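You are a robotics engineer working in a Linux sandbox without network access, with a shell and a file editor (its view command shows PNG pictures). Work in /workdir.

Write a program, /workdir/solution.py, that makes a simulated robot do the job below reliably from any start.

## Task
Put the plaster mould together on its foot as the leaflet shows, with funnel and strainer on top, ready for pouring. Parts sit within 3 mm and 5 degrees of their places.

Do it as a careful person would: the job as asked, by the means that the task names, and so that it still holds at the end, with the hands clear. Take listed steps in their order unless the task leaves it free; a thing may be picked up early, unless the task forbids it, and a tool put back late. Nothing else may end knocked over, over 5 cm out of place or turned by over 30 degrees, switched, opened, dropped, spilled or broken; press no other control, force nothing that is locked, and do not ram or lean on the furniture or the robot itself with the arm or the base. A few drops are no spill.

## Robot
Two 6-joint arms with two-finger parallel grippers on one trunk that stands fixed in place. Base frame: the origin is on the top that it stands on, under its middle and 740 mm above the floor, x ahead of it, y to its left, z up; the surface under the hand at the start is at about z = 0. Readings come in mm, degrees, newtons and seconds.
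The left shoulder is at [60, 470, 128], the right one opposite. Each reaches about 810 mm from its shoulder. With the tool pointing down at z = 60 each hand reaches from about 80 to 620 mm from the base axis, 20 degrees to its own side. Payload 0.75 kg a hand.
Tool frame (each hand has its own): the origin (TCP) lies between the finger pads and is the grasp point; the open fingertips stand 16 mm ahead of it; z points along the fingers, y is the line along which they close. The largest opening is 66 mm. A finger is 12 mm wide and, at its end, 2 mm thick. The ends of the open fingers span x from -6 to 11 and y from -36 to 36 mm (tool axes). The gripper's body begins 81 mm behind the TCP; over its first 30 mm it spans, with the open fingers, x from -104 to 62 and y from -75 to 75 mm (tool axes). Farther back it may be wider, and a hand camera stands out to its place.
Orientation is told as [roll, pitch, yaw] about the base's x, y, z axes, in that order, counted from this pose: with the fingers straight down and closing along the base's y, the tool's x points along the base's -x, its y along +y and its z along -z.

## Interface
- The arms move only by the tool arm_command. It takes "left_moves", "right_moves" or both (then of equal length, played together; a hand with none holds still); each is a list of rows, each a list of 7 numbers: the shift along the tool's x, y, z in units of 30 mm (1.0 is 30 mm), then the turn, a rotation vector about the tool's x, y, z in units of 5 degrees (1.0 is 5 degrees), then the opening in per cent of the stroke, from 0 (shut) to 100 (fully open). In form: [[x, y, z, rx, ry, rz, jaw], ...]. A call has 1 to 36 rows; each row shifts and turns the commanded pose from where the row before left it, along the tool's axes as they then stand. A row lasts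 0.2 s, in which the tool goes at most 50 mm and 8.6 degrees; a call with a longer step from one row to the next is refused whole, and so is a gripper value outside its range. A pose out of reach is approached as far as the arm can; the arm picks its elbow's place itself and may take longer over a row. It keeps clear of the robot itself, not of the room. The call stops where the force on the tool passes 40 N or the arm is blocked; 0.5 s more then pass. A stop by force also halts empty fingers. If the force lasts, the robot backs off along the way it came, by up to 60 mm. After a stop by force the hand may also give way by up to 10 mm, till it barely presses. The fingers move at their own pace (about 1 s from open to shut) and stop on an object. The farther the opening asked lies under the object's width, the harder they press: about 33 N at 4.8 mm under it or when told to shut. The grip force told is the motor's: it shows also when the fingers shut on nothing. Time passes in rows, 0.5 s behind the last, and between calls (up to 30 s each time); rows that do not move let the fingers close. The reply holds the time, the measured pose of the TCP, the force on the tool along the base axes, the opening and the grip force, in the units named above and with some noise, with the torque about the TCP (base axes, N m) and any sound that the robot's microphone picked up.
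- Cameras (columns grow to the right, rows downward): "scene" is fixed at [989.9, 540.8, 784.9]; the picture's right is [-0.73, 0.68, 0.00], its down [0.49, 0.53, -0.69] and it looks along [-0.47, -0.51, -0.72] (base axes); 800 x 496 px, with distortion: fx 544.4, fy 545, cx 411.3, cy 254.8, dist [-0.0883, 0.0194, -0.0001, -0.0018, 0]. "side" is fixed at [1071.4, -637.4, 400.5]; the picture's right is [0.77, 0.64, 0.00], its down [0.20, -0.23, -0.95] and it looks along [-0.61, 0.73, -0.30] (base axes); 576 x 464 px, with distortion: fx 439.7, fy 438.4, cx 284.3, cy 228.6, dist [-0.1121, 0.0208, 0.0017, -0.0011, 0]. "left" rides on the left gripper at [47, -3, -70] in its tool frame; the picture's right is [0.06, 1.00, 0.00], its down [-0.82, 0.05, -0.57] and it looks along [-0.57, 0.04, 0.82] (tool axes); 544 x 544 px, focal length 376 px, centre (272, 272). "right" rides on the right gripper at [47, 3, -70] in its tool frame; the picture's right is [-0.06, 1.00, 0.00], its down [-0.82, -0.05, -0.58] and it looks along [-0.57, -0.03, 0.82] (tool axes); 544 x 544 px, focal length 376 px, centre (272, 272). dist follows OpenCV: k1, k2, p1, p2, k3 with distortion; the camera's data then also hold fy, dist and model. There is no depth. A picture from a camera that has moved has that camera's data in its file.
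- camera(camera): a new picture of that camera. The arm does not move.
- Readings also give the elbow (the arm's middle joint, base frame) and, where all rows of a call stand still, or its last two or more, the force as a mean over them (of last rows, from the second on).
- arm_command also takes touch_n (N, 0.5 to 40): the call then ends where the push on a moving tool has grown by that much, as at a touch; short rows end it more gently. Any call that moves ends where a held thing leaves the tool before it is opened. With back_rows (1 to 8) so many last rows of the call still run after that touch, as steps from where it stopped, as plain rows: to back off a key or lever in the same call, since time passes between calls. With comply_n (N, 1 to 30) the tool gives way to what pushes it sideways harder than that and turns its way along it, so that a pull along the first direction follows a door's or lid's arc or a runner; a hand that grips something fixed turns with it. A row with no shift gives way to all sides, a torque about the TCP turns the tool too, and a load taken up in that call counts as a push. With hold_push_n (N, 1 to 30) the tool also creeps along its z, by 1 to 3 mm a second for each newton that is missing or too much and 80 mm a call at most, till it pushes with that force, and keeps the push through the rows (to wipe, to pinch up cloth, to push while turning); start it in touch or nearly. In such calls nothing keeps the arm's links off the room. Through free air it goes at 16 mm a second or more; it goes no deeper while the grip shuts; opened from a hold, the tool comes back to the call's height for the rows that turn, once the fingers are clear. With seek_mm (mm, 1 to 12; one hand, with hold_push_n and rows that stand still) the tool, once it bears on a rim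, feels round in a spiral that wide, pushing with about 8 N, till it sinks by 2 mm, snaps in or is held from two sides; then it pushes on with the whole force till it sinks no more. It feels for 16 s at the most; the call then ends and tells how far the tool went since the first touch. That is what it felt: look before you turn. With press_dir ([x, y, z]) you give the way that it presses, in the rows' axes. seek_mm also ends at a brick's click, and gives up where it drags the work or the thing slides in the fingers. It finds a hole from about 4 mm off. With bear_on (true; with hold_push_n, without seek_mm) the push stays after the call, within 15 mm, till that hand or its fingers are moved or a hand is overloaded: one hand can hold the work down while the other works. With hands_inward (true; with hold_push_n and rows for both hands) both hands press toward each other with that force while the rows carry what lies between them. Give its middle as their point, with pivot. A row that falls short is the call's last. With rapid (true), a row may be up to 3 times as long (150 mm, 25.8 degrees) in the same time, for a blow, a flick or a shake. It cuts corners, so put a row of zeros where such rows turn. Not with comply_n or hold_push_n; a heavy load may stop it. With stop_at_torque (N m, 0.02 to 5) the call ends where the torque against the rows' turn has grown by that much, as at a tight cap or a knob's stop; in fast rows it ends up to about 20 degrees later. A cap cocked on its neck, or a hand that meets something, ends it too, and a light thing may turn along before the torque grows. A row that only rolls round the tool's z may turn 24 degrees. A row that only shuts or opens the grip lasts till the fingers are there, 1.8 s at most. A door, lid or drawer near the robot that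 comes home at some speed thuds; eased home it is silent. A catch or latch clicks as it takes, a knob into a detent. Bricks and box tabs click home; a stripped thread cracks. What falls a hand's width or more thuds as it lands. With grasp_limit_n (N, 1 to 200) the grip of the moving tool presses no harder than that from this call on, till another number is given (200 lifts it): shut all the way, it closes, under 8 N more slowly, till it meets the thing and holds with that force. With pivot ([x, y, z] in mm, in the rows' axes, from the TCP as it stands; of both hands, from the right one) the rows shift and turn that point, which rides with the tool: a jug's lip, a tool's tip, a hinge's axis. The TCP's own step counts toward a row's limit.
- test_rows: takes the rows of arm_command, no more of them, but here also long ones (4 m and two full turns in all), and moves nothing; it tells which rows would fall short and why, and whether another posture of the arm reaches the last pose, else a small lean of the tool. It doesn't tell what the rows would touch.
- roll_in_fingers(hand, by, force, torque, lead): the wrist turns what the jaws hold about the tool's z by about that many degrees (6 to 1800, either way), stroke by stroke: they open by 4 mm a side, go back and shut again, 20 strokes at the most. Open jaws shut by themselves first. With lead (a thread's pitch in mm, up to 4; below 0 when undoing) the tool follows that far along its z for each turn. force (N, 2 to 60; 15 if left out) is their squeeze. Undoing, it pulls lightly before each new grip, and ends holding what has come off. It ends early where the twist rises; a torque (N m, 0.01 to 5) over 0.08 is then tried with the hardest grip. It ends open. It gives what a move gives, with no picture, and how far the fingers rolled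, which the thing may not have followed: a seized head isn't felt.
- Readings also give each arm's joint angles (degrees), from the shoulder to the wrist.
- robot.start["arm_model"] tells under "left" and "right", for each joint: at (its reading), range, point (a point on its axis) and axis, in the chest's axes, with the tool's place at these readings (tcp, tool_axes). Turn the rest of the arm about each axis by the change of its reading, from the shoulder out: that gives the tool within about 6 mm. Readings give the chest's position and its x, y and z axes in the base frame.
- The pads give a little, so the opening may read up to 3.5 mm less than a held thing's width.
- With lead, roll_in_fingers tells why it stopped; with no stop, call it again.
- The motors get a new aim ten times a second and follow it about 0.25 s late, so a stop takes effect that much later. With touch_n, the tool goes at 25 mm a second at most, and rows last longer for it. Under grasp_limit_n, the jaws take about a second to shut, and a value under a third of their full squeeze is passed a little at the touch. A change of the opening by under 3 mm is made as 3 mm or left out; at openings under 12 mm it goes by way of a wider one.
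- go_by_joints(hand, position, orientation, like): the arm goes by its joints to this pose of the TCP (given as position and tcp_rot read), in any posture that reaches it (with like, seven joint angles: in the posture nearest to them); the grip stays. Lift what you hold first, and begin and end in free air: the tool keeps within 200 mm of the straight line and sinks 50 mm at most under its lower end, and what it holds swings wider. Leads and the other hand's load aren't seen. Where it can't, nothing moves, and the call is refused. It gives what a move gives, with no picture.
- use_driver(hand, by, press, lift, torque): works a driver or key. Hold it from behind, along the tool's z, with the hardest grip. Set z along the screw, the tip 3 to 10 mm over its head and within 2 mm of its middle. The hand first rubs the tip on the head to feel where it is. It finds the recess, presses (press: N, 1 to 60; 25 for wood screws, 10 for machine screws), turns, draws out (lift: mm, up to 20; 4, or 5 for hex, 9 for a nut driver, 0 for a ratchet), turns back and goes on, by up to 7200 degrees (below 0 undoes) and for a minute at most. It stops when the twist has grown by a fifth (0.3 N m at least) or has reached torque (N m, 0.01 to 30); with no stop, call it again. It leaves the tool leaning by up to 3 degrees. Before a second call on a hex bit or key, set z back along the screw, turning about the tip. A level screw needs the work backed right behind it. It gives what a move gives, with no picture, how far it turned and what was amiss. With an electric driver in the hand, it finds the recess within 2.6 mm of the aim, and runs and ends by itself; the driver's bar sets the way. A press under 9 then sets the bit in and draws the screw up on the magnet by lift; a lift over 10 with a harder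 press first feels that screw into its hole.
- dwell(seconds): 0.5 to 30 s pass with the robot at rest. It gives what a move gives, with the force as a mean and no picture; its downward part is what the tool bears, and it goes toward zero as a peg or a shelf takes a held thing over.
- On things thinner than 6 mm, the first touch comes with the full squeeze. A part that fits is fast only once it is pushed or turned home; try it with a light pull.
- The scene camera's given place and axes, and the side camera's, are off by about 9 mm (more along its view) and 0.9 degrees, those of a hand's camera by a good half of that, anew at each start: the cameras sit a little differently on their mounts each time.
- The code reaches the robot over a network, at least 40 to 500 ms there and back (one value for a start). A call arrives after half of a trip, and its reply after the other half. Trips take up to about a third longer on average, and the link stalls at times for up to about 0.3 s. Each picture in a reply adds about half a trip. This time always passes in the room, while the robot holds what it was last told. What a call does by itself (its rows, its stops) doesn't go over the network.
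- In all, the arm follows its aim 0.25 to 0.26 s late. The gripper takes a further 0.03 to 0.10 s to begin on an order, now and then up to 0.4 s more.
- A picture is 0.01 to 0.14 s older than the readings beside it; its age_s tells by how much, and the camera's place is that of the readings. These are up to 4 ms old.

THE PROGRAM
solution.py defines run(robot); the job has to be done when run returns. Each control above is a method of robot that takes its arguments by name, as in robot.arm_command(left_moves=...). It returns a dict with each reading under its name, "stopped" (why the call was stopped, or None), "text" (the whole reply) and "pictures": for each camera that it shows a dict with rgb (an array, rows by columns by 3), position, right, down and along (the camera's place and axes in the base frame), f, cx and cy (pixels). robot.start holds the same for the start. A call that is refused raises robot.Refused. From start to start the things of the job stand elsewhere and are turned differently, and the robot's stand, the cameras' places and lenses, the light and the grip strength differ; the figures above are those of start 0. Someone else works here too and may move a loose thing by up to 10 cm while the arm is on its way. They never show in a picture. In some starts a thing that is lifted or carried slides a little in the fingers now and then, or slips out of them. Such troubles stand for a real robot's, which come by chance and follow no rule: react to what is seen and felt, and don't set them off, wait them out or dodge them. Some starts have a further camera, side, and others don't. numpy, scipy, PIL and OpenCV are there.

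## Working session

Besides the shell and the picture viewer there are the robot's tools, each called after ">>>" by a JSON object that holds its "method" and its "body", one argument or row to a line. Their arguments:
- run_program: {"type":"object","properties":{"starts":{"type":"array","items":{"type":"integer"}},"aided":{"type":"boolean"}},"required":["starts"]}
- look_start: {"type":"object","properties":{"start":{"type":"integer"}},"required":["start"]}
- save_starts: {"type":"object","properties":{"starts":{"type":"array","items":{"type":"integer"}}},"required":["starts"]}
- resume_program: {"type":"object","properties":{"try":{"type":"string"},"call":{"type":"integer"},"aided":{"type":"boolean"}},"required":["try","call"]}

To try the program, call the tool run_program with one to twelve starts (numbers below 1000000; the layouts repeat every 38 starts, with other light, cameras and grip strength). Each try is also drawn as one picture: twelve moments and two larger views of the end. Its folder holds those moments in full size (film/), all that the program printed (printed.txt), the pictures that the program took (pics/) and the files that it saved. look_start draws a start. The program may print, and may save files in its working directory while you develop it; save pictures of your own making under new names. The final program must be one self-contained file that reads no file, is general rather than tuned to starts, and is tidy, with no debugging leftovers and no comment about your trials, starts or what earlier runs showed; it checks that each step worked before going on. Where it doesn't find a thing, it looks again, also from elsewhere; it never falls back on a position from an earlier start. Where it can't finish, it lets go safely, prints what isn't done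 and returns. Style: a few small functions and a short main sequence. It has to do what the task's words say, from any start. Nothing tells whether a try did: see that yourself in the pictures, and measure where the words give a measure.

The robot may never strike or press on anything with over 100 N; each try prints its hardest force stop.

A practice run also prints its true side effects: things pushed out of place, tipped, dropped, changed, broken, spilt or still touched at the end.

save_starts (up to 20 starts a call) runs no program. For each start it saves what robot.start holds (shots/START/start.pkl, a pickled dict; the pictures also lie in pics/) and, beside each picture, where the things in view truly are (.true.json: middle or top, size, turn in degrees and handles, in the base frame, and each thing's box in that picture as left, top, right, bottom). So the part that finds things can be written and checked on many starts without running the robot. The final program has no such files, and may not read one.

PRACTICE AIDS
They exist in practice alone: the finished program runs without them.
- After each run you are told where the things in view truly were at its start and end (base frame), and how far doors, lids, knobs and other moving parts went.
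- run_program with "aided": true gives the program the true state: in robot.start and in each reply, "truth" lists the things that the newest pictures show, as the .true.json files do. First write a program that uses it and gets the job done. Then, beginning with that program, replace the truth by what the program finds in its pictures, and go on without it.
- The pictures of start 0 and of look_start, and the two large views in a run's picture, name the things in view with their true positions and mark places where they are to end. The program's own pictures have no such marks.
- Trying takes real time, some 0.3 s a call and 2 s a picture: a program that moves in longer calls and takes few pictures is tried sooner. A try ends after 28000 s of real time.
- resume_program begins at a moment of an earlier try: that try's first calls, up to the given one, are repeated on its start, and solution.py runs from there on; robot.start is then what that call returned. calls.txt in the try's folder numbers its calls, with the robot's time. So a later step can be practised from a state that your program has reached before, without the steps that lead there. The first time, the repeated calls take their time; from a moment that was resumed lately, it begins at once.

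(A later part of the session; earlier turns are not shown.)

```bash
cd /workdir; cat src/10_math.py src/20_shapes.py src/30_vision.py
```

```text
"""Puts the plaster vase mould together on its foot, in the order of its leaflet.

Parts are found by fitting their edges to pictures. One hand carries a part while the
other hand's camera watches and steers it into place. Units: mm, degrees, newtons.
"""
import copy
from collections import namedtuple

import cv2
import numpy as np
from scipy.linalg import block_diag
from scipy.spatial.transform import Rotation

# ---------------------------------------------------------------- poses

UP = np.array([0.0, 0.0, 1.0])
inv = np.linalg.inv
norm = np.linalg.norm


def shift(x=0.0, y=0.0, z=0.0):
    pose = np.eye(4)
    pose[:3, 3] = x, y, z
    return pose


def turn(axis, degrees):
    i, j = {"x": (1, 2), "y": (2, 0), "z": (0, 1)}[axis]
    pose = np.eye(4)
    pose[i, i] = pose[j, j] = np.cos(np.radians(degrees))
    pose[j, i] = np.sin(np.radians(degrees))
    pose[i, j] = -pose[j, i]
    return pose


def make_pose(axes, position):
    pose = shift(*position)
    pose[:3, :3] = axes
    return pose


def rotation(vector):
    return cv2.Rodrigues(np.radians(np.asarray(vector, float)))[0]


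def rotation_vector(axes):
    return Rotation.from_matrix(axes[:3, :3]).as_rotvec(degrees=True)


def apply(pose, points):
    return np.asarray(points, float) @ pose[:3, :3].T + pose[:3, 3]


def nudged(pose, step, pivot):
    """The pose shifted by step[:3] and turned about the pivot by the rotation vector step[3:]."""
    axes = rotation(step[3:])
    return make_pose(axes @ pose[:3, :3], axes @ (pose[:3, 3] - pivot) + pivot + step[:3])


def step_between(start, end, pivot):
    """The step with which nudged() turns start into end."""
    motion = end @ inv(start)
    return np.r_[apply(motion, pivot) - pivot, rotation_vector(motion)]


def doubt(*deviations):
    """The covariance of independent errors of these sizes."""
    return np.diag(np.square(deviations, dtype=float))


def unit(vector):
    return vector / (norm(vector, axis=-1, keepdims=True) + 1e-12)


def bearing(vector):
    return np.degrees(np.arctan2(vector[1], vector[0]))


def wrap(degrees, period=360):
    return (degrees + period / 2) % period - period / 2


def tilt_of(pose):
    return np.degrees(np.arccos(np.clip(pose[2, 2], -1, 1)))


# ---------------------------------------------------------------- shapes of the parts

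def line(start, end, spacing=2.5):
    """Points along an edge, each followed by the edge's direction."""
    start, end = np.array(start, float), np.array(end, float)
    count = max(1, round(norm(end - start) / spacing))
    points = start + (end - start) * (np.arange(count)[:, None] + 0.5) / count
    return np.hstack([points, np.tile(unit(end - start), (count, 1))])


def ring(radius, z, half_angle):
    count = round(np.radians(2 * half_angle) * radius / 2.5)
    angle = np.radians(half_angle) * ((2 * np.arange(count) + 1) / count - 1)
    cos, sin = np.cos(angle), np.sin(angle)
    return np.column_stack([radius * cos, radius * sin, z + 0 * cos, -sin, cos, 0 * cos])


def box_edges(low, high):
    corners = [np.where([k & 1, k & 2, k & 4], high, low) for k in range(8)]
    return [line(corners[k], corners[k | bit]) for k in range(8) for bit in (1, 2, 4) if not k & bit]


class Shape:
    """A turned part: its (radius, height) profile, the corners of it that show as rings, and
    the stretches of it that show as an outline. Lugs and handles are boxes."""

    def __init__(self, name, colour, profile, rings, sides, boxes=(), lines=(), half_angle=180, spin=0, rests=(0,)):
        self.name, self.colour, self.half_angle, self.spin = name, colour, half_angle, spin
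        self.profile, self.sides, self.boxes = np.array(profile, float), sides, np.array(boxes, float)
        self.fixed_edges = np.vstack([ring(*profile[i], half_angle) for i in rings] + list(lines)
                                     + [edge for box in boxes for edge in box_edges(*box)])
        rims = [ring(r, z, half_angle)[:, :3] for r, z in profile if r > 1]
        self.hull = np.vstack(rims + [self.fixed_edges[:, :3]])
        self.sparse = self.hull[np.unique(np.round(self.hull / 19), axis=0, return_index=True)[1]]
        self.middle = (self.hull.min(0) + self.hull.max(0)) / 2
        self.radius = norm(self.hull - self.middle, axis=1).max()
        self.rests = [shift(*-np.r_[apply(pose, self.middle)[:2], apply(pose, self.hull)[:, 2].min()]) @ pose
                      for pose in (turn("y", angle) for angle in rests)]
        section = np.zeros((400, 300), np.uint8)
        cv2.fillPoly(section, [np.round((self.profile + [0, 2]) * 64).astype(np.int32)], 1, shift=4)
        self.depth = cv2.distanceTransform(section, cv2.DIST_L2, 3) / 4

    def contains(self, points):
        x, y, z = np.moveaxis(points, -1, 0)
        radius = np.hypot(x, y)
        rows, columns = np.clip(z * 4 + 8.5, 0, 399).astype(int), np.minimum(radius * 4 + 0.5, 299).astype(int)
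        inside = self.depth[rows, columns] > 0.45
        if self.half_angle < 180:
            key = np.maximum(0, 3.1 - 0.8 * abs(radius - KEY_RADIUS))
            inside &= 0.866 * x - 0.5 * abs(y) > 0.45 - np.sign(y) * key
        for low, high in self.boxes:
            inside |= ((points > low + 0.3) & (points < high - 0.3)).all(-1)
        return inside

    def edges(self, eye):
        """The fixed edges, and the outline of the round faces as seen from the eye."""
        found = [self.fixed_edges]
        for i in self.sides:
            (r0, z0), (r1, z1) = self.profile[i], self.profile[i + 1]
            cos = (r0 - (r1 - r0) / (z1 - z0) * (z0 - eye[2])) / max(np.hypot(eye[0], eye[1]), 1e-6)
            for sign in (-1, 1) if abs(cos) < 1 else ():
                angle = wrap(bearing(eye) + sign * np.degrees(np.arccos(cos)))
                if abs(angle) < self.half_angle:
                    found.append(line(*apply(turn("z", angle), [(r0, 0, z0), (r1, 0, z1)])))
        return np.vstack(found)


KEY_RADIUS = 40.8
WALL_PROFILE = [(50.9, 0), (50.9, 66.2), (46.9, 66.2), (46.9, 88.1), (44.85, 90), (23.1, 90), (20.9, 88),
                (20.9, 83.1), (16.4, 83.1), (16.3, 76), (17.5, 70), (20.3, 62), (24.3, 55), (28.3, 48),
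                (31, 42), (32.1, 36), (31.7, 30), (30.3, 22), (27.9, 15), (23.3, 7), (17.7, 0)]


def wall_face_edges(side, key_width):
    """The edges of one joint face of a wall: its groove (side -1) or its tongue (side 1)."""
    def at(radius, z, height=0.0):
        return apply(turn("z", 60 * side), (radius, height - 0.15 * side, z))

    inner, outer = KEY_RADIUS - key_width, KEY_RADIUS + key_width
    outline = WALL_PROFILE[:4], [(inner, 90)] + WALL_PROFILE[5:] + [(inner, 0), (inner, 90)]
    edges = [line(at(*a), at(*b)) for chain in outline for a, b in zip(chain, chain[1:])]
    edges += [line(at(KEY_RADIUS, 0, 3.1), at(KEY_RADIUS, 90, 3.1)), line(at(outer, 0), at(outer, 66))]
    return edges + [line(at(r, z), at(KEY_RADIUS, z, 3.1)) for r in (inner, outer) for z in (0, 90)]


FOOT = Shape("foot", "pale", [(0, 0), (66, 0), (66, 28.3), (64.5, 30), (54.1, 30), (52, 28), (52, 20), (0, 20)],
             rings=[1, 2, 3, 4, 5, 6], sides=[1])
WALL = Shape("wall", "pale", WALL_PROFILE, rings=[0, 1, 2, 3, 4, 5, 8, 20], sides=[0, 2], half_angle=59.8,
             lines=wall_face_edges(-1, 4.2) + wall_face_edges(1, 3.8), spin=360, rests=(0, 90, -90))
HOOP = Shape("hoop", "red", [(48.3, 0), (50.8, 0), (50.8, 18), (48.4, 18)], rings=[0, 1, 2, 3], sides=[1], spin=180,
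             boxes=[((50.5, -6.2, 1.5), (73, 6.2, 16.5)), ((-73, -6.2, 1.5), (-50.5, 6.2, 16.5))])
COLLAR = Shape("collar", "pale", [(14.2, 0), (19.5, 0), (20, 6.5), (29, 6.5), (29, 29.3), (28.4, 30.5),
                                   (15.6, 30.5), (14.2, 29)], rings=[0, 1, 3, 4, 5, 6], sides=[3])
FUNNEL = Shape("funnel", "blue", [(9.7, 0), (12, 0), (13.4, 4.2), (13.4, 20.1), (21.1, 20.1), (41, 50), (41, 64),
                                  (38, 64), (38, 51), (18.5, 23), (9.7, 22)],
               rings=[0, 1, 3, 4, 5, 6, 7], sides=[1, 2, 4, 5], rests=(180,))
STRAINER = Shape("strainer", "pale", [(0, 0), (34.6, 0), (34.6, 11.5), (43, 11.5), (43, 13.9), (32.3, 13.9),
                                      (31.9, 1), (0, 1)], rings=[1, 3, 4, 5, 6], sides=[1], spin=360,
                 boxes=[((42.6, -5.9, 13.3), (91.7, 5.9, 21))])


class Gripper:
    """The room that a gripper takes at some opening, in its tool frame."""
    middle, radius = np.array([0.0, 0.0, -70.0]), 150.0

    def __init__(self, width, margin):
        self.width, self.margin = width, margin

    def contains(self, points):
        x, y, z = np.moveaxis(points, -1, 0)
        back, out, margin = 16 - z, abs(y) - self.width / 2, self.margin
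        finger = ((back > -margin) & (back < 100) & (out > -margin) & (out < np.minimum(2 + 0.45 * back, 34) + margin)
                  & (x > -1.4 - 0.36 * back - margin) & (x < np.minimum(8.7 + 0.21 * back, 22) + margin))
        knuckle = (z < -30) & (z > -85) & (out > -margin) & (out < 34 + margin) & (x > 0) & (x < 24 + margin)
        body = (z < -78) & (abs(y) < np.where(z > -112, 70, 35)) & (abs(x + 5) < 35)
        return finger | knuckle | body


class Thing:
    """A shape at a pose. Its doubt, a covariance, tells by what step that pose may be off."""

    def __init__(self, shape, pose, doubt=None):
        self.shape, self.pose, self.doubt, self.score = shape, pose, doubt, 0.0

    @property
    def pivot(self):
        return apply(self.pose, self.shape.middle)


# ---------------------------------------------------------------- fitting shapes to pictures

EDGE_VARIANCE = 2.0


class View:
    """A picture without distortion, and the pose of its camera (x right, y down, z along)."""

    def __init__(self, picture):
        self.rgb = np.ascontiguousarray(picture["rgb"])
        self.focus = np.array([picture["f"], picture.get("fy", picture["f"])], float)
        self.centre = np.array([picture["cx"], picture["cy"]]) - 0.5
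        if "dist" in picture:
            lens = np.array([[self.focus[0], 0, self.centre[0]], [0, self.focus[1], self.centre[1]], [0, 0, 1]])
            self.rgb = cv2.undistort(self.rgb, lens, np.array(picture["dist"], float))
        left, _, right = np.linalg.svd(np.column_stack([picture[axis] for axis in ("right", "down", "along")]))
        self.pose = make_pose(left @ right, picture["position"])
        self.size = np.array(self.rgb.shape[1::-1])
        self.smooth = cv2.GaussianBlur(self.rgb.astype(np.float32), (0, 0), 0.75)
        self.grain = max(0.5, float(np.median(abs(np.diff(self.smooth, axis=1)))))
        self.doubt, self.blockers, self.cache = None, [], {}

    @property
    def pivot(self):
        return self.pose[:3, 3]

    def project(self, points):
        local = (points - self.pose[:3, 3]) @ self.pose[:3, :3]
        return local[..., :2] / np.maximum(local[..., 2:], 1.0) * self.focus + self.centre

    def rays(self, pixels):
        return np.insert((pixels - self.centre) / self.focus, 2, 1.0, axis=-1) @ self.pose[:3, :3].T

    def ground(self, pixels, height):
        rays = self.rays(np.asarray(pixels, float))
        return self.pose[:3, 3] + rays * (height - self.pose[2, 3]) / np.minimum(rays[..., 2:], -1e-3)

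    def shows(self, pixels, border=3):
        return ((pixels > border) & (pixels < self.size - 1 - border)).all(-1)

    def trace(self, pose, edges):
        """Where edges at this pose lie in the picture, and the picture's directions across them."""
        pixels = self.project(apply(pose, edges[:, :3]))
        along = self.project(apply(pose, edges[:, :3] + 0.1 * edges[:, 3:])) - pixels
        return pixels, unit(along)[:, ::-1] * [-1, 1]

    def sample(self, pixels, across, offsets, sideways=0.0):
        spots = (pixels + across[:, ::-1] * [-sideways, sideways])[:, None] + across[:, None] * offsets[:, None]
        spots = spots.astype(np.float32)
        return cv2.remap(self.smooth, spots[..., 0], spots[..., 1], cv2.INTER_CUBIC, borderMode=cv2.BORDER_REPLICATE)

    def steps_across(self, pixels, across, span):
        """The offsets at which the colour steps, within span of each pixel, and how clearly (0 to 1)."""
        offsets = np.arange(-span - 1, span + 1.1, 0.5)
        colours = sum(self.sample(pixels, across, offsets, sideways) for sideways in (-1.3, 0, 1.3)) / 3
        slope = norm(colours[:, 2:] - colours[:, :-2], axis=2) / 1.73
        where, strength = peaks(slope, offsets[1:-1])
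        return where, np.clip((strength - 1.5 * self.grain) / (5 + 2 * self.grain), 0, 3) ** 0.5


def peaks(curves, offsets):
    """The refined place and the height of each local maximum; the height is 0 elsewhere."""
    before, here, after = curves[:, :-2], curves[:, 1:-1], curves[:, 2:]
    fine = 0.5 * (before - after) / np.minimum(before - 2 * here + after, -1e-6)
    return (offsets[1:-1] + np.clip(fine, -0.5, 0.5) * (offsets[1] - offsets[0]),
            np.where((here > before) & (here >= after), here, 0))


def hidden(points, eye, blockers):
    """Which of the points the blockers hide from the eye."""
    result = np.zeros(len(points), bool)
    for blocker in blockers:
        shape, local = blocker.shape, inv(blocker.pose)
        starts, end = apply(local, points), apply(local, eye)
        ways = unit(end - starts)
        nearest = ((shape.middle - starts) * ways).sum(1)
        half = np.sqrt(np.maximum(shape.radius ** 2 - ((shape.middle - starts) ** 2).sum(1) + nearest ** 2, 0))
        first, last = np.maximum(nearest - half, 0.8), np.minimum(nearest + half, norm(end - starts, axis=1) - 8)
        test = np.flatnonzero((last > first) & ~result)
        if len(test):
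            along = np.linspace(first[test], last[test], 110, axis=1, dtype=np.float32)[..., None]
            spots = starts[test, None].astype(np.float32) + ways[test, None].astype(np.float32) * along
            result[test] = shape.contains(spots).any(1)
    return result


def grippers_in(view):
    return [Thing(blocker.shape, view.pose @ blocker.pose) for blocker in view.blockers]


def visible_edges(view, thing, others=(), every=1):
    eye = view.pose[:3, 3]
    edges = thing.shape.edges(apply(inv(thing.pose), eye))[::every]
    points = apply(thing.pose, edges[:, :3])
    not_end_on = abs(((edges[:, 3:] @ thing.pose[:3, :3].T) * unit(eye - points)).sum(1)) < 0.93
    keep = not_end_on & view.shows(view.project(points))
    blockers = [thing] + [other for other in others if other is not thing] + grippers_in(view)
    return edges[keep][~hidden(points[keep], eye, blockers)]


def edge_equations(view, thing, edges, span):
    """The colour steps near each edge point, and how the point moves in the picture with a
    small shift of the thing or a turn of it about the origin."""
    pixels, across = view.trace(thing.pose, edges)
    points = apply(thing.pose, edges[:, :3])
    local = (points - view.pose[:3, 3]) @ view.pose[:3, :3]
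    pull = across * view.focus / local[:, 2:]
    pull = np.column_stack([pull, -(pull * local[:, :2]).sum(1) / local[:, 2]]) @ view.pose[:3, :3].T
    where, clear = view.steps_across(pixels, across, span)
    return points, pull, where, clear * view.shows(pixels)[:, None]


def adjust(views, things, spans, free, priors=None, edges=None, others=()):
    """Moves the free ones of the views and things till the edges lie on the pictures, looking spans
    pixels far, round by round. Each thing's score becomes the share of its edges that were found.
    Gives the doubt that is left."""
    priors = priors or [item.pose for item in free]
    edges = edges or [[visible_edges(view, thing, [*things, *others]) for thing in things] for view in views]
    pairs = [(v, t, e) for v, row in zip(views, edges) for t, e in zip(things, row) if len(e) > 5]
    stiffness = EDGE_VARIANCE * inv(block_diag(*[item.doubt for item in free]))
    for thing in things:
        thing.score = 0.0
    if not pairs:
        return EDGE_VARIANCE * inv(stiffness)
    for span in spans:
        blocks = []
        for view, thing, seen in pairs:
            points, pull, where, clear = edge_equations(view, thing, seen, span)
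            signs = [(item is thing) - (item is view) for item in free]
            slope = np.hstack([sign * np.hstack([pull, np.radians(np.cross(points - item.pivot, pull))])
                               for sign, item in zip(signs, free)])
            blocks.append((slope, where, clear, np.full(len(points), things.index(thing))))
        slope, where, clear, owner = (np.concatenate(column) for column in zip(*blocks))
        drift = np.concatenate([step_between(prior, item.pose, item.pivot) for prior, item in zip(priors, free)])
        step, rows = np.zeros(len(drift)), np.arange(len(slope))
        for width in np.array([0.6, 0.45, 0.33, 0.25]) * span:
            misses = where - (slope @ step)[:, None]
            best = (clear / (1 + (misses / (1.5 * width)) ** 2)).argmax(1)
            miss, found = misses[rows, best], np.minimum(clear[rows, best], 1)
            weighted = slope.T * (found / (1 + (miss / width) ** 2) ** 2 / max(1.0, width) ** 2)
            step = np.linalg.solve(weighted @ slope + stiffness, weighted @ where[rows, best] - stiffness @ drift)
        for k, item in enumerate(free):
            item.pose = nudged(item.pose, step[6 * k:6 * k + 6], item.pivot)
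    for k, thing in enumerate(things):
        thing.score = float((found * np.exp(-miss ** 2))[owner == k].sum() / max(30, (owner == k).sum()))
    return EDGE_VARIANCE * inv(weighted @ slope + stiffness)


def edge_maps(view):
    """For each of eight directions, how clearly the colour steps that way at each pixel."""
    if "edges" not in view.cache:
        blurred = cv2.GaussianBlur(view.smooth, (0, 0), 0.8)
        dx, dy = cv2.Sobel(blurred, -1, 1, 0) / 8, cv2.Sobel(blurred, -1, 0, 1) / 8
        total = np.sqrt((dx ** 2 + dy ** 2).mean(2)) + 1e-6
        clear = np.clip((total - view.grain) / (4 + view.grain), 0, 1.5) ** 0.7
        maps = [np.sqrt(((dx * np.cos(a) + dy * np.sin(a)) ** 2).mean(2)) / total for a in np.arange(8) * np.pi / 8]
        view.cache["edges"] = [(clear * share ** 6).astype(np.float32) for share in maps]
    return view.cache["edges"]


def sum_of_shifts(maps, pixels, reach):
    """The mean of maps[k] at pixels[k] + shift, for all shifts up to reach."""
    total = np.zeros((2 * reach + 1, 2 * reach + 1), np.float32)
    for layer, (x, y) in zip(maps, np.round(pixels).astype(int) - reach):
        window = layer[max(y, 0):max(y + 2 * reach + 1, 0), max(x, 0):max(x + 2 * reach + 1, 0)]
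        total[max(-y, 0):max(-y, 0) + window.shape[0], max(-x, 0):max(-x, 0) + window.shape[1]] += window
    return total / max(len(pixels), 1)


def edge_shifts(view, maps, things, edges, reach):
    """How well the things' edges lie on the picture, for all shifts up to reach."""
    pixels, across = (np.vstack(x) for x in zip(*[view.trace(t.pose, e) for t, e in zip(things, edges)]))
    directions = np.round(np.arctan2(across[:, 1], across[:, 0]) * 8 / np.pi).astype(int) % 8
    return sum_of_shifts([maps[k] for k in directions], pixels, reach)


def sideways_step(view, point, pixels):
    """The shift that moves a point by so many pixels in the picture."""
    depth = (point - view.pose[:3, 3]) @ view.pose[:3, 2]
    return view.pose[:3, :2] @ (pixels / view.focus * depth)


def steps_within(limit, spacing):
    return np.arange(-int(limit / spacing), int(limit / spacing) + 1) * spacing


def track(view, things, free, reach, others=(), tries=5):
    """Fits the view to the things, or the one thing to the view, whichever is free, from up to
    reach mm off. Gives the share of the edges that were found."""
    prior, sign = free.pose, -1 if free is view else 1
    edges = [visible_edges(view, thing, [*things, *others]) for thing in things]
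    counts = np.array([len(seen) for seen in edges])
    if counts.sum() < 20:
        return 0.0
    centre = np.vstack([apply(t.pose, e[:, :3]) for t, e in zip(things, edges)]).mean(0)
    distance, guesses = norm(centre - view.pivot), []
    pixels = int(min(110, reach * view.focus[0] / distance) + 2)
    spins = steps_within(1.6 * free.doubt[5, 5] ** 0.5, 4) if free is not view and free.shape.spin else [0]
    for depth in steps_within(min(reach, 24), distance / 25):
        for spin in spins:
            free.pose = shift(*(depth * unit(centre - view.pivot))) @ prior @ turn("z", spin)
            scores = edge_shifts(view, edge_maps(view), things, [seen[::2] for seen in edges], pixels)
            _, best, _, place = cv2.minMaxLoc(cv2.GaussianBlur(scores, (0, 0), 1.5))
            guesses.append((best, shift(*sign * sideways_step(view, centre, np.subtract(place, pixels))) @ free.pose))
    results = []
    for free.pose in [prior] + [pose for _, pose in sorted(guesses, key=lambda guess: -guess[0])[:tries]]:
        adjust([view], things, (9, 6, 4, 3, 2), [free], [prior], [edges])
        results.append((counts @ [thing.score for thing in things], free.pose))
    free.pose = max(results, key=lambda result: result[0])[1]
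    view.doubt_left = adjust([view], things, (4, 3, 2, 2), [free], [prior], others=others)
    return counts @ [thing.score for thing in things] / counts.sum()


FINGER_EDGES = [((8.85, 2.19, 15), (13.93, 12.88, -10)), ((-0.37, -0.09, 15.8), (7.13, -0.09, 15.8)),
                ((-1.87, 0.1, 14), (-16.01, 4.04, -25))]


def fit_mount(view, mount, width):
    """The camera's true pose in the tool frame, from the outline of the dark fingers in its
    picture, and the share of that outline found."""
    sides = [np.vstack([line(*np.add(ends, (0, width / 2, 0)) * (1, side, 1), 1.0) for ends in FINGER_EDGES])
             for side in (-1, 1)]
    cores = np.repeat([(4, -width / 2 - 2, 0), (4, width / 2 + 2, 0)], len(sides[0]), axis=0)
    edges, fingers, stiffness = np.vstack(sides), Thing(None, np.eye(4)), np.array([4, 4, 6, 0.4, 0.4, 0.4]) ** -2
    view.pose, rows = mount, np.arange(len(edges))
    for span in (50, 35, 25, 15, 10, 6, 4, 3):
        pixels, across = view.trace(fingers.pose, edges)
        outward = np.sign(((pixels - view.project(cores)) * across).sum(1))[:, None]
        offsets = np.arange(-span - 3, span + 3.1, 0.5)
        grey = view.sample(pixels, across * outward, offsets).mean(2)
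        where, rise = peaks((grey[:, 7:-5] - grey[:, 5:-7]) * (grey[:, :-12] < 90), offsets[6:-6])
        best = (rise * np.exp(-0.5 * (where / span) ** 2)).argmax(1)
        target, found = where[rows, best], (rise[rows, best] > 4) & view.shows(pixels)
        points, pull = edge_equations(view, fingers, edges, 1)[:2]
        slope = -outward * np.hstack([pull, np.radians(np.cross(points - view.pose[:3, 3], pull))])
        drift, step = step_between(mount, view.pose, view.pose[:3, 3]), np.zeros(6)
        for _ in range(5):
            weight = found / ((span / 5) ** 2 + (target - slope @ step) ** 2)
            step = np.linalg.solve((slope.T * weight) @ slope + np.diag(stiffness),
                                   (slope.T * weight) @ target - stiffness * drift)
        view.pose = nudged(view.pose, step, view.pose[:3, 3])
    return view.pose, np.mean(found & (abs(target - slope @ step) < 0.7))
```

```bash
cd /workdir; cat src/35_find.py src/40_arm.py src/50_room.py
```

```text
# ---------------------------------------------------------------- finding parts on the table

WORK_AREA = np.array([[200, -660], [720, 660]])
LEAFLET_FRONT, LEAFLET_HALF_WIDTH = 290, 245


def loose(shape, reach=12):
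    """How far a resting part may lie off a guess. Flat parts may lean on the edge of a board."""
    lean = 10 if shape in (HOOP, STRAINER) else 3
    return doubt(reach, reach, reach, lean, lean, 8)


def grown(mask, pixels):
    return cv2.dilate(mask.astype(np.uint8), cv2.getStructuringElement(cv2.MORPH_ELLIPSE, (2 * pixels + 1,) * 2)) > 0


def colour_masks(view, middle):
    """Where the picture is paler, bluer or redder than the wood, in the work area and clear of the fingers."""
    log = np.log(cv2.GaussianBlur(view.smooth, (0, 0), 1) + 5)
    lit = log.mean(2) > np.median(log.mean(2))
    blue, red = (tint - np.median(tint[lit]) for tint in (log[..., 2] - log[..., 0], log[..., 0] - log[..., 1]))
    grid = np.stack(np.meshgrid(*(np.arange(4, size, 8) for size in view.size)), -1)
    ground = view.ground(grid, 20)
    covered = hidden(ground.reshape(-1, 3), view.pose[:3, 3], grippers_in(view)).reshape(grid.shape[:2])
    free = ~grown(covered, 1) & ((ground[..., :2] > WORK_AREA[0]) & (ground[..., :2] < WORK_AREA[1])).all(-1)
    free &= (ground[..., 0] > LEAFLET_FRONT + 5) | (abs(ground[..., 1] - middle) > LEAFLET_HALF_WIDTH)
    free = cv2.resize(free.astype(np.uint8), view.size, interpolation=cv2.INTER_NEAREST) > 0
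    masks = {"pale": (blue > 0.135) & (blue < 0.62), "blue": blue > 0.62, "red": red > 0.27}
    return {colour: mask & free for colour, mask in masks.items()}, free


def silhouette(view, thing):
    outline = cv2.convexHull(view.project(apply(thing.pose, thing.shape.hull)).clip(-5000, 5000).astype(np.int32))
    return cv2.fillConvexPoly(np.zeros(view.rgb.shape[:2], np.uint8), outline, 1) > 0


def resting_things(shape, place):
    """The ways in which a shape may rest at a place."""
    for rest in shape.rests:
        for yaw in range(0, (shape.spin or 1) if abs(rest[2, 2]) > 0.99 else 360, 18):
            yield Thing(shape, shift(*place) @ turn("z", yaw) @ rest, loose(shape))


def explain(view, maps, seed, shapes, known):
    """The resting part that best explains the picture round a pixel."""
    guesses = []
    for shape in shapes:
        for thing in resting_things(shape, (0, 0, 5)):
            thing.pose = shift(*(view.ground(seed, thing.pivot[2]) - thing.pivot)) @ thing.pose
            edges = visible_edges(view, thing, known, every=2)
            if len(edges) > 30:
                reach = int(45 * view.focus[0] / norm(thing.pivot - view.pose[:3, 3]))
                _, best, _, place = cv2.minMaxLoc(edge_shifts(view, maps, [thing], [edges], reach))
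                middle = view.ground(view.project(thing.pivot) + place - reach, thing.pivot[2])
                thing.pose = shift(*(middle - thing.pivot)) @ thing.pose
                guesses.append((best * len(edges) ** 0.3, thing))
    ranked = [thing for _, thing in sorted(guesses, key=lambda guess: -guess[0])]
    trials = [thing for shape in shapes for thing in [t for t in ranked[:20] if t.shape is shape][:4]]
    for thing in trials:
        track(view, [thing], thing, 5, known, tries=2)
    return trials


def merit(view, thing, blob, free):
    shown = silhouette(view, thing)
    return thing.score * np.sqrt((shown & blob).sum() / max(1, (shown & free | blob).sum()))


def find_parts(view, shapes, known, middle):
    """The parts of these shapes that the picture shows beside the known things."""
    (masks, free), found = colour_masks(view, middle), []
    for colour, mask in masks.items():
        wanted = [shape for shape in shapes if shape.colour == colour]
        near = grown(mask, 4) | ~free
        maps = [cv2.GaussianBlur(layer * near - 0.5 * ~near, (0, 0), 1.5) for layer in edge_maps(view)]
        left = ~grown(~grown(mask, 50), 50) if colour == "red" else ~grown(~grown(mask, 3), 3)
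        for thing in known:
            left &= ~grown(silhouette(view, thing), 10)
        for _ in range(8 if wanted else 0):
            _, depth, _, seed = cv2.minMaxLoc(cv2.distanceTransform(left.astype(np.uint8), cv2.DIST_L2, 3))
            if depth < 9:
                break
            blob = cv2.connectedComponents(left.astype(np.uint8))[1]
            blob = blob == blob[seed[::-1]]
            seed = np.clip(np.mean(np.nonzero(blob), 1)[::-1], np.subtract(seed, 30), np.add(seed, 30))
            trials = explain(view, maps, seed, wanted, [*known, *found])
            best = max(trials, key=lambda thing: merit(view, thing, blob, free), default=None)
            if best and merit(view, best, blob, free) > 0.42 and free[silhouette(view, best)].mean() > 0.72:
                found.append(best)
                left &= ~grown(silhouette(view, best), 10)
            else:
                left &= ~blob
    return found


def bare_spots(view, middle):
    """The places where the picture shows a hand's breadth of bare table, not of a darker board."""
    masks, free = colour_masks(view, middle)
    light = np.log(cv2.GaussianBlur(view.smooth.mean(2), (0, 0), 1.5) + 5)
    step = cv2.morphologyEx(light, cv2.MORPH_GRADIENT, np.ones((5, 5)))
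    bare = free & ~masks["pale"] & (step < 0.13) & (light > np.percentile(light[free], 75) - 0.3)
    spots = np.mgrid[340:620:20, -560:561:20].reshape(2, -1).T
    disc = np.vstack([ring(radius, 0, 180)[:, :3] for radius in (12, 30, 47)])
    pixels = view.project(np.insert(spots, 2, 0, axis=1)[:, None] + disc)
    seen = view.shows(pixels).all(1)
    columns, rows = np.moveaxis(pixels[seen].astype(int), -1, 0)
    return [tuple(spot) for spot in spots[seen][bare[rows, columns].mean(1) > 0.995]]


# ---------------------------------------------------------------- the arms

UPPER_ARM, FOREARM, HAND_LENGTH, ELBOW_BEND = 305.94, 300.0, 199.8, 11.31
JOINT_RANGE = np.array([[-100, -75, 30, -165, 12, -168], [100, 66, 160, 165, 121, 168]])
FRICTION_LEAD = np.array([[-0.12, -1.3, -0.25, -0.2, -0.4, -0.05], [0.15, 0.35, 0.35, 0.05, -0.1, 0.1]])
MOST_TRIM = np.array([0.35, 1.2, 1.0, 0.8, 0.8, 0.8])
ARM_DOUBT = doubt(0.8, 0.8, 0.8, 3, 3, 2, 8, 8, 4)
MOUNT_DOUBT = doubt(1.2, 1.2, 1.2, 0.3, 0.3, 0.3)
CAMERA_MOUNTS = {"left": make_pose(rotation((-28.09, -26.45, 83.63)), (47.22, -2.81, -69.89)),
                 "right": make_pose(rotation((-26.89, -28.54, 90.22)), (47.47, 2.78, -69.43))}
FULL_OPENING = 66.0
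AS_READ = np.zeros(9)


class Trouble(Exception):
    """A step did not work."""


def euler(order, angles):
    flat = np.nan_to_num(angles).reshape(-1, len(order))
    return Rotation.from_euler(order, flat, degrees=True).as_matrix().reshape(*angles.shape[:-1], 3, 3)


def spread(start, end, count):
    """So many poses along the straight way from start to end, slow at both ends."""
    step = step_between(start, end, start[:3, 3])
    return np.array([nudged(start, share * step, start[:3, 3]) for share in eased(count)])


def eased(count):
    return np.sin(np.linspace(0, np.pi / 2, count + 1)[1:]) ** 2


class Hand:
    """One arm with its gripper and camera. Poses are true ones: the readings, corrected by the
    arm's error (six joint offsets and a shift of its base), which is learnt from the pictures."""

    def __init__(self, robot, side):
        self.robot, self.side, self.reading = robot, side, robot.start
        self.shoulder = np.add(robot.start["arm_model"][side]["point"][1], robot.start["chest position"])
        self.aim, self.trim, self.error, self.doubt = self.read_pose, np.zeros(6), AS_READ, ARM_DOUBT
        self.opening, self.load, self.grip, self.grasp = FULL_OPENING, None, None, None
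        self.last_view, self.other = View(robot.start["pictures"][side]), None
        self.mount = fit_mount(self.last_view, CAMERA_MOUNTS[side], self.width)[0]

    @property
    def width(self):
        return self.reading[self.side + "_width"]

    @property
    def read_pose(self):
        axes = euler("xyz", np.array(self.reading[self.side + "_tcp_rot"])) * [-1, 1, -1]
        return make_pose(axes, self.reading[self.side + "_position"])

    @property
    def posture(self):
        return self.joints(self.read_pose, AS_READ)

    @property
    def pose(self):
        return self.links(self.posture)[1]

    def joints(self, poses, error=None):
        """The joint readings for tool poses, NaN where they are out of reach."""
        error = self.error if error is None else error
        x, y, z = np.moveaxis(poses[..., :3, 3] - HAND_LENGTH * poses[..., :3, 2] - self.shoulder - error[6:], -1, 0)
        swivel, reach, slant = np.arctan2(y, x), np.sqrt(x * x + y * y + z * z), np.arctan2(np.hypot(x, y), z)
        with np.errstate(invalid="ignore"):
            upper = slant - np.arccos((UPPER_ARM ** 2 + reach ** 2 - FOREARM ** 2) / (2 * UPPER_ARM * reach))
            fore = slant + np.arccos((FOREARM ** 2 + reach ** 2 - UPPER_ARM ** 2) / (2 * FOREARM * reach))
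        x, y, z = np.moveaxis(poses[..., :3, :3], (-2, -1), (0, 1))
        x, y = x * np.cos(swivel) + y * np.sin(swivel), y * np.cos(swivel) - x * np.sin(swivel)
        x, z = x * np.cos(fore) - z * np.sin(fore), z * np.cos(fore) + x * np.sin(fore)
        angles = [swivel, upper, fore - upper, np.arctan2(y[2], x[2]), np.arccos(z[2].clip(-1, 1)), np.arctan2(z[1], -z[0])]
        return np.degrees(np.stack(angles, -1)) + [0, -ELBOW_BEND, ELBOW_BEND, 0, 0, 0] - error[:6]

    def links(self, joints, error=None):
        """The elbow's places and the tool's poses for joint readings."""
        error = self.error if error is None else error
        joints = joints + error[:6] + [0, ELBOW_BEND, -ELBOW_BEND, 0, 0, 0]
        upper = euler("ZY", joints[..., :2])
        fore, elbow = upper @ euler("Y", joints[..., 2:3]), self.shoulder + error[6:] + UPPER_ARM * upper[..., 2]
        poses = np.zeros((*joints.shape[:-1], 4, 4)) + np.eye(4)
        poses[..., :3, :3] = fore @ euler("ZYZ", joints[..., 3:])
        poses[..., :3, 3] = elbow + FOREARM * fore[..., 2] + HAND_LENGTH * poses[..., :3, 2]
        return elbow, poses

    def send(self, aims):
        """Commands these poses, one a row."""
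        steps = inv(np.array([self.aim, *aims[:-1]])) @ aims
        jaw = 100 * min(self.opening, FULL_OPENING) / FULL_OPENING
        rows = [[*(step[:3, 3] / 30).tolist(), *(rotation_vector(step) / 5).tolist(), float(jaw)] for step in steps]
        for first in range(0, len(rows), 36):
            self.reading = self.robot.arm_command(**{self.side + "_moves": rows[first:first + 36]})
            self.aim = self.read_pose if self.reading["stopped"] else aims[first:first + 36][-1]
            if self.load:
                self.load.pose = self.pose @ inv(self.grasp)
            if self.reading["stopped"]:
                raise Trouble(f"the {self.side} arm was stopped: {self.reading['stopped']}")

    def follow(self, path, free=True):
        """Goes through these postures, each command leading by what friction would hold back.
        What a move in free air falls short by is trimmed out of the next one."""
        if np.isnan(path).any():
            raise Trouble(f"the {self.side} arm cannot reach there")
        side, aims = np.full(6, 0.5), []
        for before, joints in zip([self.posture, *path], path):
            side = np.clip(side + (joints - before) / 0.2, 0, 1)
            aims.append(joints + self.trim + FRICTION_LEAD[0] * (1 - side) + FRICTION_LEAD[1] * side)
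        self.send(self.links(np.array(aims), AS_READ)[1])
        self.trim = np.clip(self.trim + 0.4 * free * (path[-1] - self.posture).clip(-1, 1), -MOST_TRIM, MOST_TRIM)

    def swing(self, corners):
        """Goes by its joints through these postures."""
        path = [self.posture]
        for corner in corners:
            poses = self.links(np.linspace(path[-1], corner, 11))[1]
            steps = np.array([step_between(a, b, a[:3, 3]) for a, b in zip(poses, poses[1:])])
            count = int(10 * max(norm(steps[:, :3], axis=1).max() / 20, norm(steps[:, 3:], axis=1).max() / 4.5)) + 3
            path += list(path[-1] + (corner - path[-1]) * eased(count)[:, None])
        self.follow(np.array(path[1:]))

    def slide(self, goal, pace=10.0, free=True):
        """Goes straight to the goal, by about pace mm a row."""
        step = step_between(self.pose, goal, self.pose[:3, 3])
        count = int(max(norm(step[:3]) / pace, norm(step[3:]) / 3)) + 3
        self.follow(self.joints(spread(self.pose, goal, count)), free)

    def settle(self, goal, within=1.4):
        """Goes to a goal in free air, and again if it fell short."""
        for _ in range(3):
            self.slide(goal)
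            if norm((goal - self.pose)[:3, 3] * [1, 1, 0.45]) < within:
                break

    def set_opening(self, opening):
        self.opening = opening
        self.send(np.array([self.aim] * 7))

    def view(self):
        """A new picture, with the place of its camera as far as the arm's error is known."""
        view = View(self.robot.camera(camera=self.side)["pictures"][self.side])
        posture = self.joints(view.pose @ inv(CAMERA_MOUNTS[self.side]), AS_READ)
        view.pose = view.expected = self.links(posture)[1] @ self.mount
        view.slope = 10 * np.array([step_between(view.pose, self.links(posture, self.error + step)[1] @ self.mount, view.pivot)
                                    for step in np.eye(9) / 10]).T
        view.doubt = view.slope @ self.doubt @ view.slope.T + MOUNT_DOUBT
        view.blockers = [Thing(Gripper(self.width, 1.5), inv(self.mount)),
                         Thing(Gripper(self.other.width, 3), inv(view.pose) @ self.other.pose)]
        self.last_view = view
        return view

    def learn(self, view):
        """Corrects the arm's error by a view that was fitted to things of known pose."""
        gain = self.doubt @ view.slope.T @ inv(view.doubt)
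        self.error = self.error + gain @ step_between(view.expected, view.pose, view.expected[:3, 3])
        self.doubt = self.doubt - gain @ (view.doubt - view.doubt_left[:6, :6]) @ gain.T + 0.004 * ARM_DOUBT


# ---------------------------------------------------------------- keeping clear

BOARD_TOP = 10
HAND_BOXES = np.array([[(-104, -75, -135), (62, 75, -81)], [(30, -22, -95), (66, 22, -56)]], float)
HAND_CORNERS = np.array([np.where([k & 1, k & 2, k & 4], high, low) for low, high in HAND_BOXES for k in range(8)])


class Bench:
    """The two hands, the parts found so far, and those of them that are built into the mould."""

    def __init__(self, robot):
        self.robot, self.hands = robot, [Hand(robot, "left"), Hand(robot, "right")]
        self.hands[0].other, self.hands[1].other = self.hands[::-1]
        self.things, self.built, self.spots, self.middle = [], [], [], 0.0

    @property
    def foot(self):
        return self.built[0]

    def obstacles(self, hand, skip=()):
        """Points to keep clear of, each followed by the room to leave round it: the leaflet, the
        parts and, if a hand is given, the other arm."""
        groups = [roomy([(LEAFLET_FRONT - 0.52 * z, self.middle + y, z) for z in range(0, 271, 30)
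                         for y in np.linspace(-LEAFLET_HALF_WIDTH, LEAFLET_HALF_WIDTH, 15)], 0)]
        groups += [roomy(apply(thing.pose, thing.shape.sparse), 0) for thing in self.things
                   if thing not in skip and not (hand and thing is hand.load)]
        return np.vstack(groups + ([arm_points(hand.other, hand.other.pose)] if hand else []))


def roomy(points, room):
    return np.insert(np.array(points, float), 3, room, axis=1)


def arm_points(hand, pose):
    body = [(x, y, z) for x in np.linspace(-104, 62, 5) for y in np.linspace(-75, 75, 5) for z in (-81, -135)]
    body += [(x, y, z) for x in (-25, 25) for y in (-45, 45) for z in (-45, -190)] + [(55, 0, -56)]
    forearm = np.linspace(hand.links(hand.joints(pose))[0], apply(pose, (0, 0, -HAND_LENGTH)), 8)
    return np.vstack([roomy(apply(pose, body), 12), roomy(apply(pose, fingertips(hand.width)), 0), roomy(forearm, 60)])


def fingertips(opening):
    return np.array([(x, side * (opening / 2 + 2), 16) for x in (-1.4, 8.6) for side in (-1, 1)])


def box_gap(points, low, high):
    return np.maximum(low - points, points - high).max(-1)


def rod_gap(points, starts, ends):
    ways, offsets = (ends - starts)[:, None], points - starts[:, None]
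    share = np.clip((offsets * ways).sum(-1) / (ways ** 2).sum(-1), 0, 1)
    return norm(offsets - share[..., None] * ways, axis=-1)


def clearance(hand, joints, opening, obstacles):
    """For each posture, how far the arm, its gripper and its load stay from obstacles and boards."""
    elbows, poses = hand.links(joints)
    wrists, points = poses[:, :3, 3] - HAND_LENGTH * poses[:, :3, 2], obstacles[:, :3]
    local = (points - poses[:, None, :3, 3]) @ poses[:, :3, :3]
    x, back, out = local[..., 0], 16 - local[..., 2], abs(local[..., 1]) - np.reshape(opening, (-1, 1)) / 2
    gaps = [np.max([-back, back - 100, -out, out - 2 - 0.45 * back, -1.4 - 0.36 * back - x, x - 8.6 - 0.25 * back], 0),
            box_gap(local, (-45, -45, -230), (45, 45, -81)), rod_gap(points, elbows, wrists) - 45]
    gaps += [box_gap(local, *box) for box in HAND_BOXES]
    if hand.load:
        hull = hand.load.shape.hull
        gaps.append(box_gap(apply(hand.grasp, local), hull.min(0), hull.max(0)))
    lowest = np.minimum((poses[:, 2, :3] @ HAND_CORNERS.T).min(1) + poses[:, 2, 3], wrists[:, 2] - 45)
    return np.minimum((np.min(gaps, 0) - obstacles[:, 3]).min(1), lowest - BOARD_TOP + 4)


def joint_margin(joints):
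    return np.nan_to_num(np.minimum(joints - JOINT_RANGE[0], JOINT_RANGE[1] - joints).min(-1), nan=-99)


def way_clearance(hand, corners, obstacles):
    """How far a way through these postures stays from everything, with more room asked in its middle."""
    counts = [int(abs(b - a).dot([1, 1, 0.8, 0.4, 0.4, 0.25]) / 3) + 2 for a, b in zip(corners, corners[1:])]
    joints = np.vstack([np.linspace(a, b, n) for a, b, n in zip(corners, corners[1:], counts)])
    gaps, poses = clearance(hand, joints, max(hand.width, 1), obstacles), hand.links(joints)[1]
    low = apply(inv(hand.grasp), hand.load.shape.sparse) if hand.load else fingertips(hand.width)
    gaps = np.minimum(gaps, (poses[:, 2, :3] @ low.T).min(1) + poses[:, 2, 3] - BOARD_TOP + 4)
    from_ends = [gaps[end] - 3 + 0.12 * norm(poses[:, :3, 3] - poses[end, :3, 3], axis=1) for end in (0, -1)]
    return (gaps - np.minimum(np.minimum(*from_ends), 16)).min()


def ways(start, end):
    """Ways from one posture to another, the plain ones first: straight, lifted, or drawn back."""
    yield [start, end]
    for rise in (4, 8, 13, 19, 27):
        for fold in (0, 0.8):
            up = np.array([0, -rise * (1 + fold), rise * 2 * fold, 0, -rise * fold, 0])
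            yield [start, start + up, end + up, end]
            yield [start, start + up, end]
            yield [start, end + up, end]
    high = np.array([0, -25, 95, 0, 80, 0.0])
    for swivel in ((start[0] + end[0]) / 2, 0):
        yield [start, start - [0, 15, 0, 0, 0, 0], high + [swivel, 0, 0, 0, 0, 0], end - [0, 15, 0, 0, 0, 0], end]


def travel(bench, hand, goal):
    """Takes the hand to a pose by the first clear way. The other hand makes room if there is none."""
    if joint_margin(hand.joints(goal)) < -5:
        raise Trouble(f"the {hand.side} arm cannot reach there")
    for last_chance in (False, True):
        obstacles = bench.obstacles(hand)
        for corners in ways(hand.posture, hand.joints(goal)):
            if joint_margin(np.array(corners[1:])).min() > -5 and way_clearance(hand, corners, obstacles) >= 0:
                return hand.swing(corners[1:])
        if last_chance or hand.other.load or np.allclose(goal, home(hand)):
            raise Trouble(f"no clear way for the {hand.side} arm")
        travel(bench, hand.other, home(hand.other))


def looking(hand, eye, target, roll=0, top=UP):
    """The tool pose with the camera at the eye and aimed at the target."""
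    along = unit(np.subtract(target, eye))
    right = unit(np.cross(along, top))
    return make_pose(np.column_stack([right, np.cross(along, right), along]), eye) @ turn("z", roll) @ inv(hand.mount)


def overhead(hand, x, y, height=410):
    return looking(hand, (x, y, height), (x + 30, y, 0), top=(1, 0, 0))


def home(hand):
    return overhead(hand, 400, 0.92 * hand.shoulder[1])


def viewpoint(bench, hand, thing, tools, avoid=()):
    """The pose from which the hand's camera best sees a thing and the mould, while the other
    hand is at any of the tool poses. Eyes near those to avoid are left out."""
    centre = (thing.pivot + [*bench.foot.pivot[:2], thing.pivot[2] / 2]) / 2
    eyes = [apply(shift(*centre) @ turn("z", azimuth) @ turn("y", -rise), (distance, 0, 0))
            for azimuth in range(0, 360, 15) for rise, distance in ((22, 215), (35, 215), (48, 230), (30, 270))]
    eyes = [eye for eye in eyes if all(norm(eye - old) > 90 for old in avoid)]
    poses = np.array([[looking(hand, eye, centre, roll) for roll in range(0, 360, 45)] for eye in eyes])
    joints = hand.joints(poses)
    obstacles = np.vstack([bench.obstacles(None), roomy(apply(thing.pose, thing.shape.sparse), 25)]
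                          + [arm_points(hand.other, tool) for tool in tools])
    ease = np.minimum(joint_margin(joints), 15) - 0.03 * abs(joints - hand.posture)[..., 3:].sum(-1)
    reachable = joint_margin(joints) > 3
    reachable[reachable] = clearance(hand, joints[reachable], FULL_OPENING, obstacles) > 20
    ease[~reachable] = -np.inf
    view, options = copy.copy(hand.last_view), []
    for row in np.flatnonzero(reachable.any(1)):
        pose = poses[row, ease[row].argmax()]
        view.pose = pose @ hand.mount
        view.blockers = [Thing(Gripper(FULL_OPENING, 2), inv(hand.mount)), Thing(Gripper(35, 3), inv(view.pose) @ tools[0])]
        seen = [len(visible_edges(view, t, [thing, *bench.built], every=4)) for t in (thing, bench.foot)]
        options.append((seen[0] * seen[1] ** 0.3 * (60 + ease[row].max()) / norm(eyes[row] - centre), pose))
    if not options:
        raise Trouble(f"the {hand.side} hand has nowhere to look from")
    return max(options, key=lambda option: option[0])[1]
```

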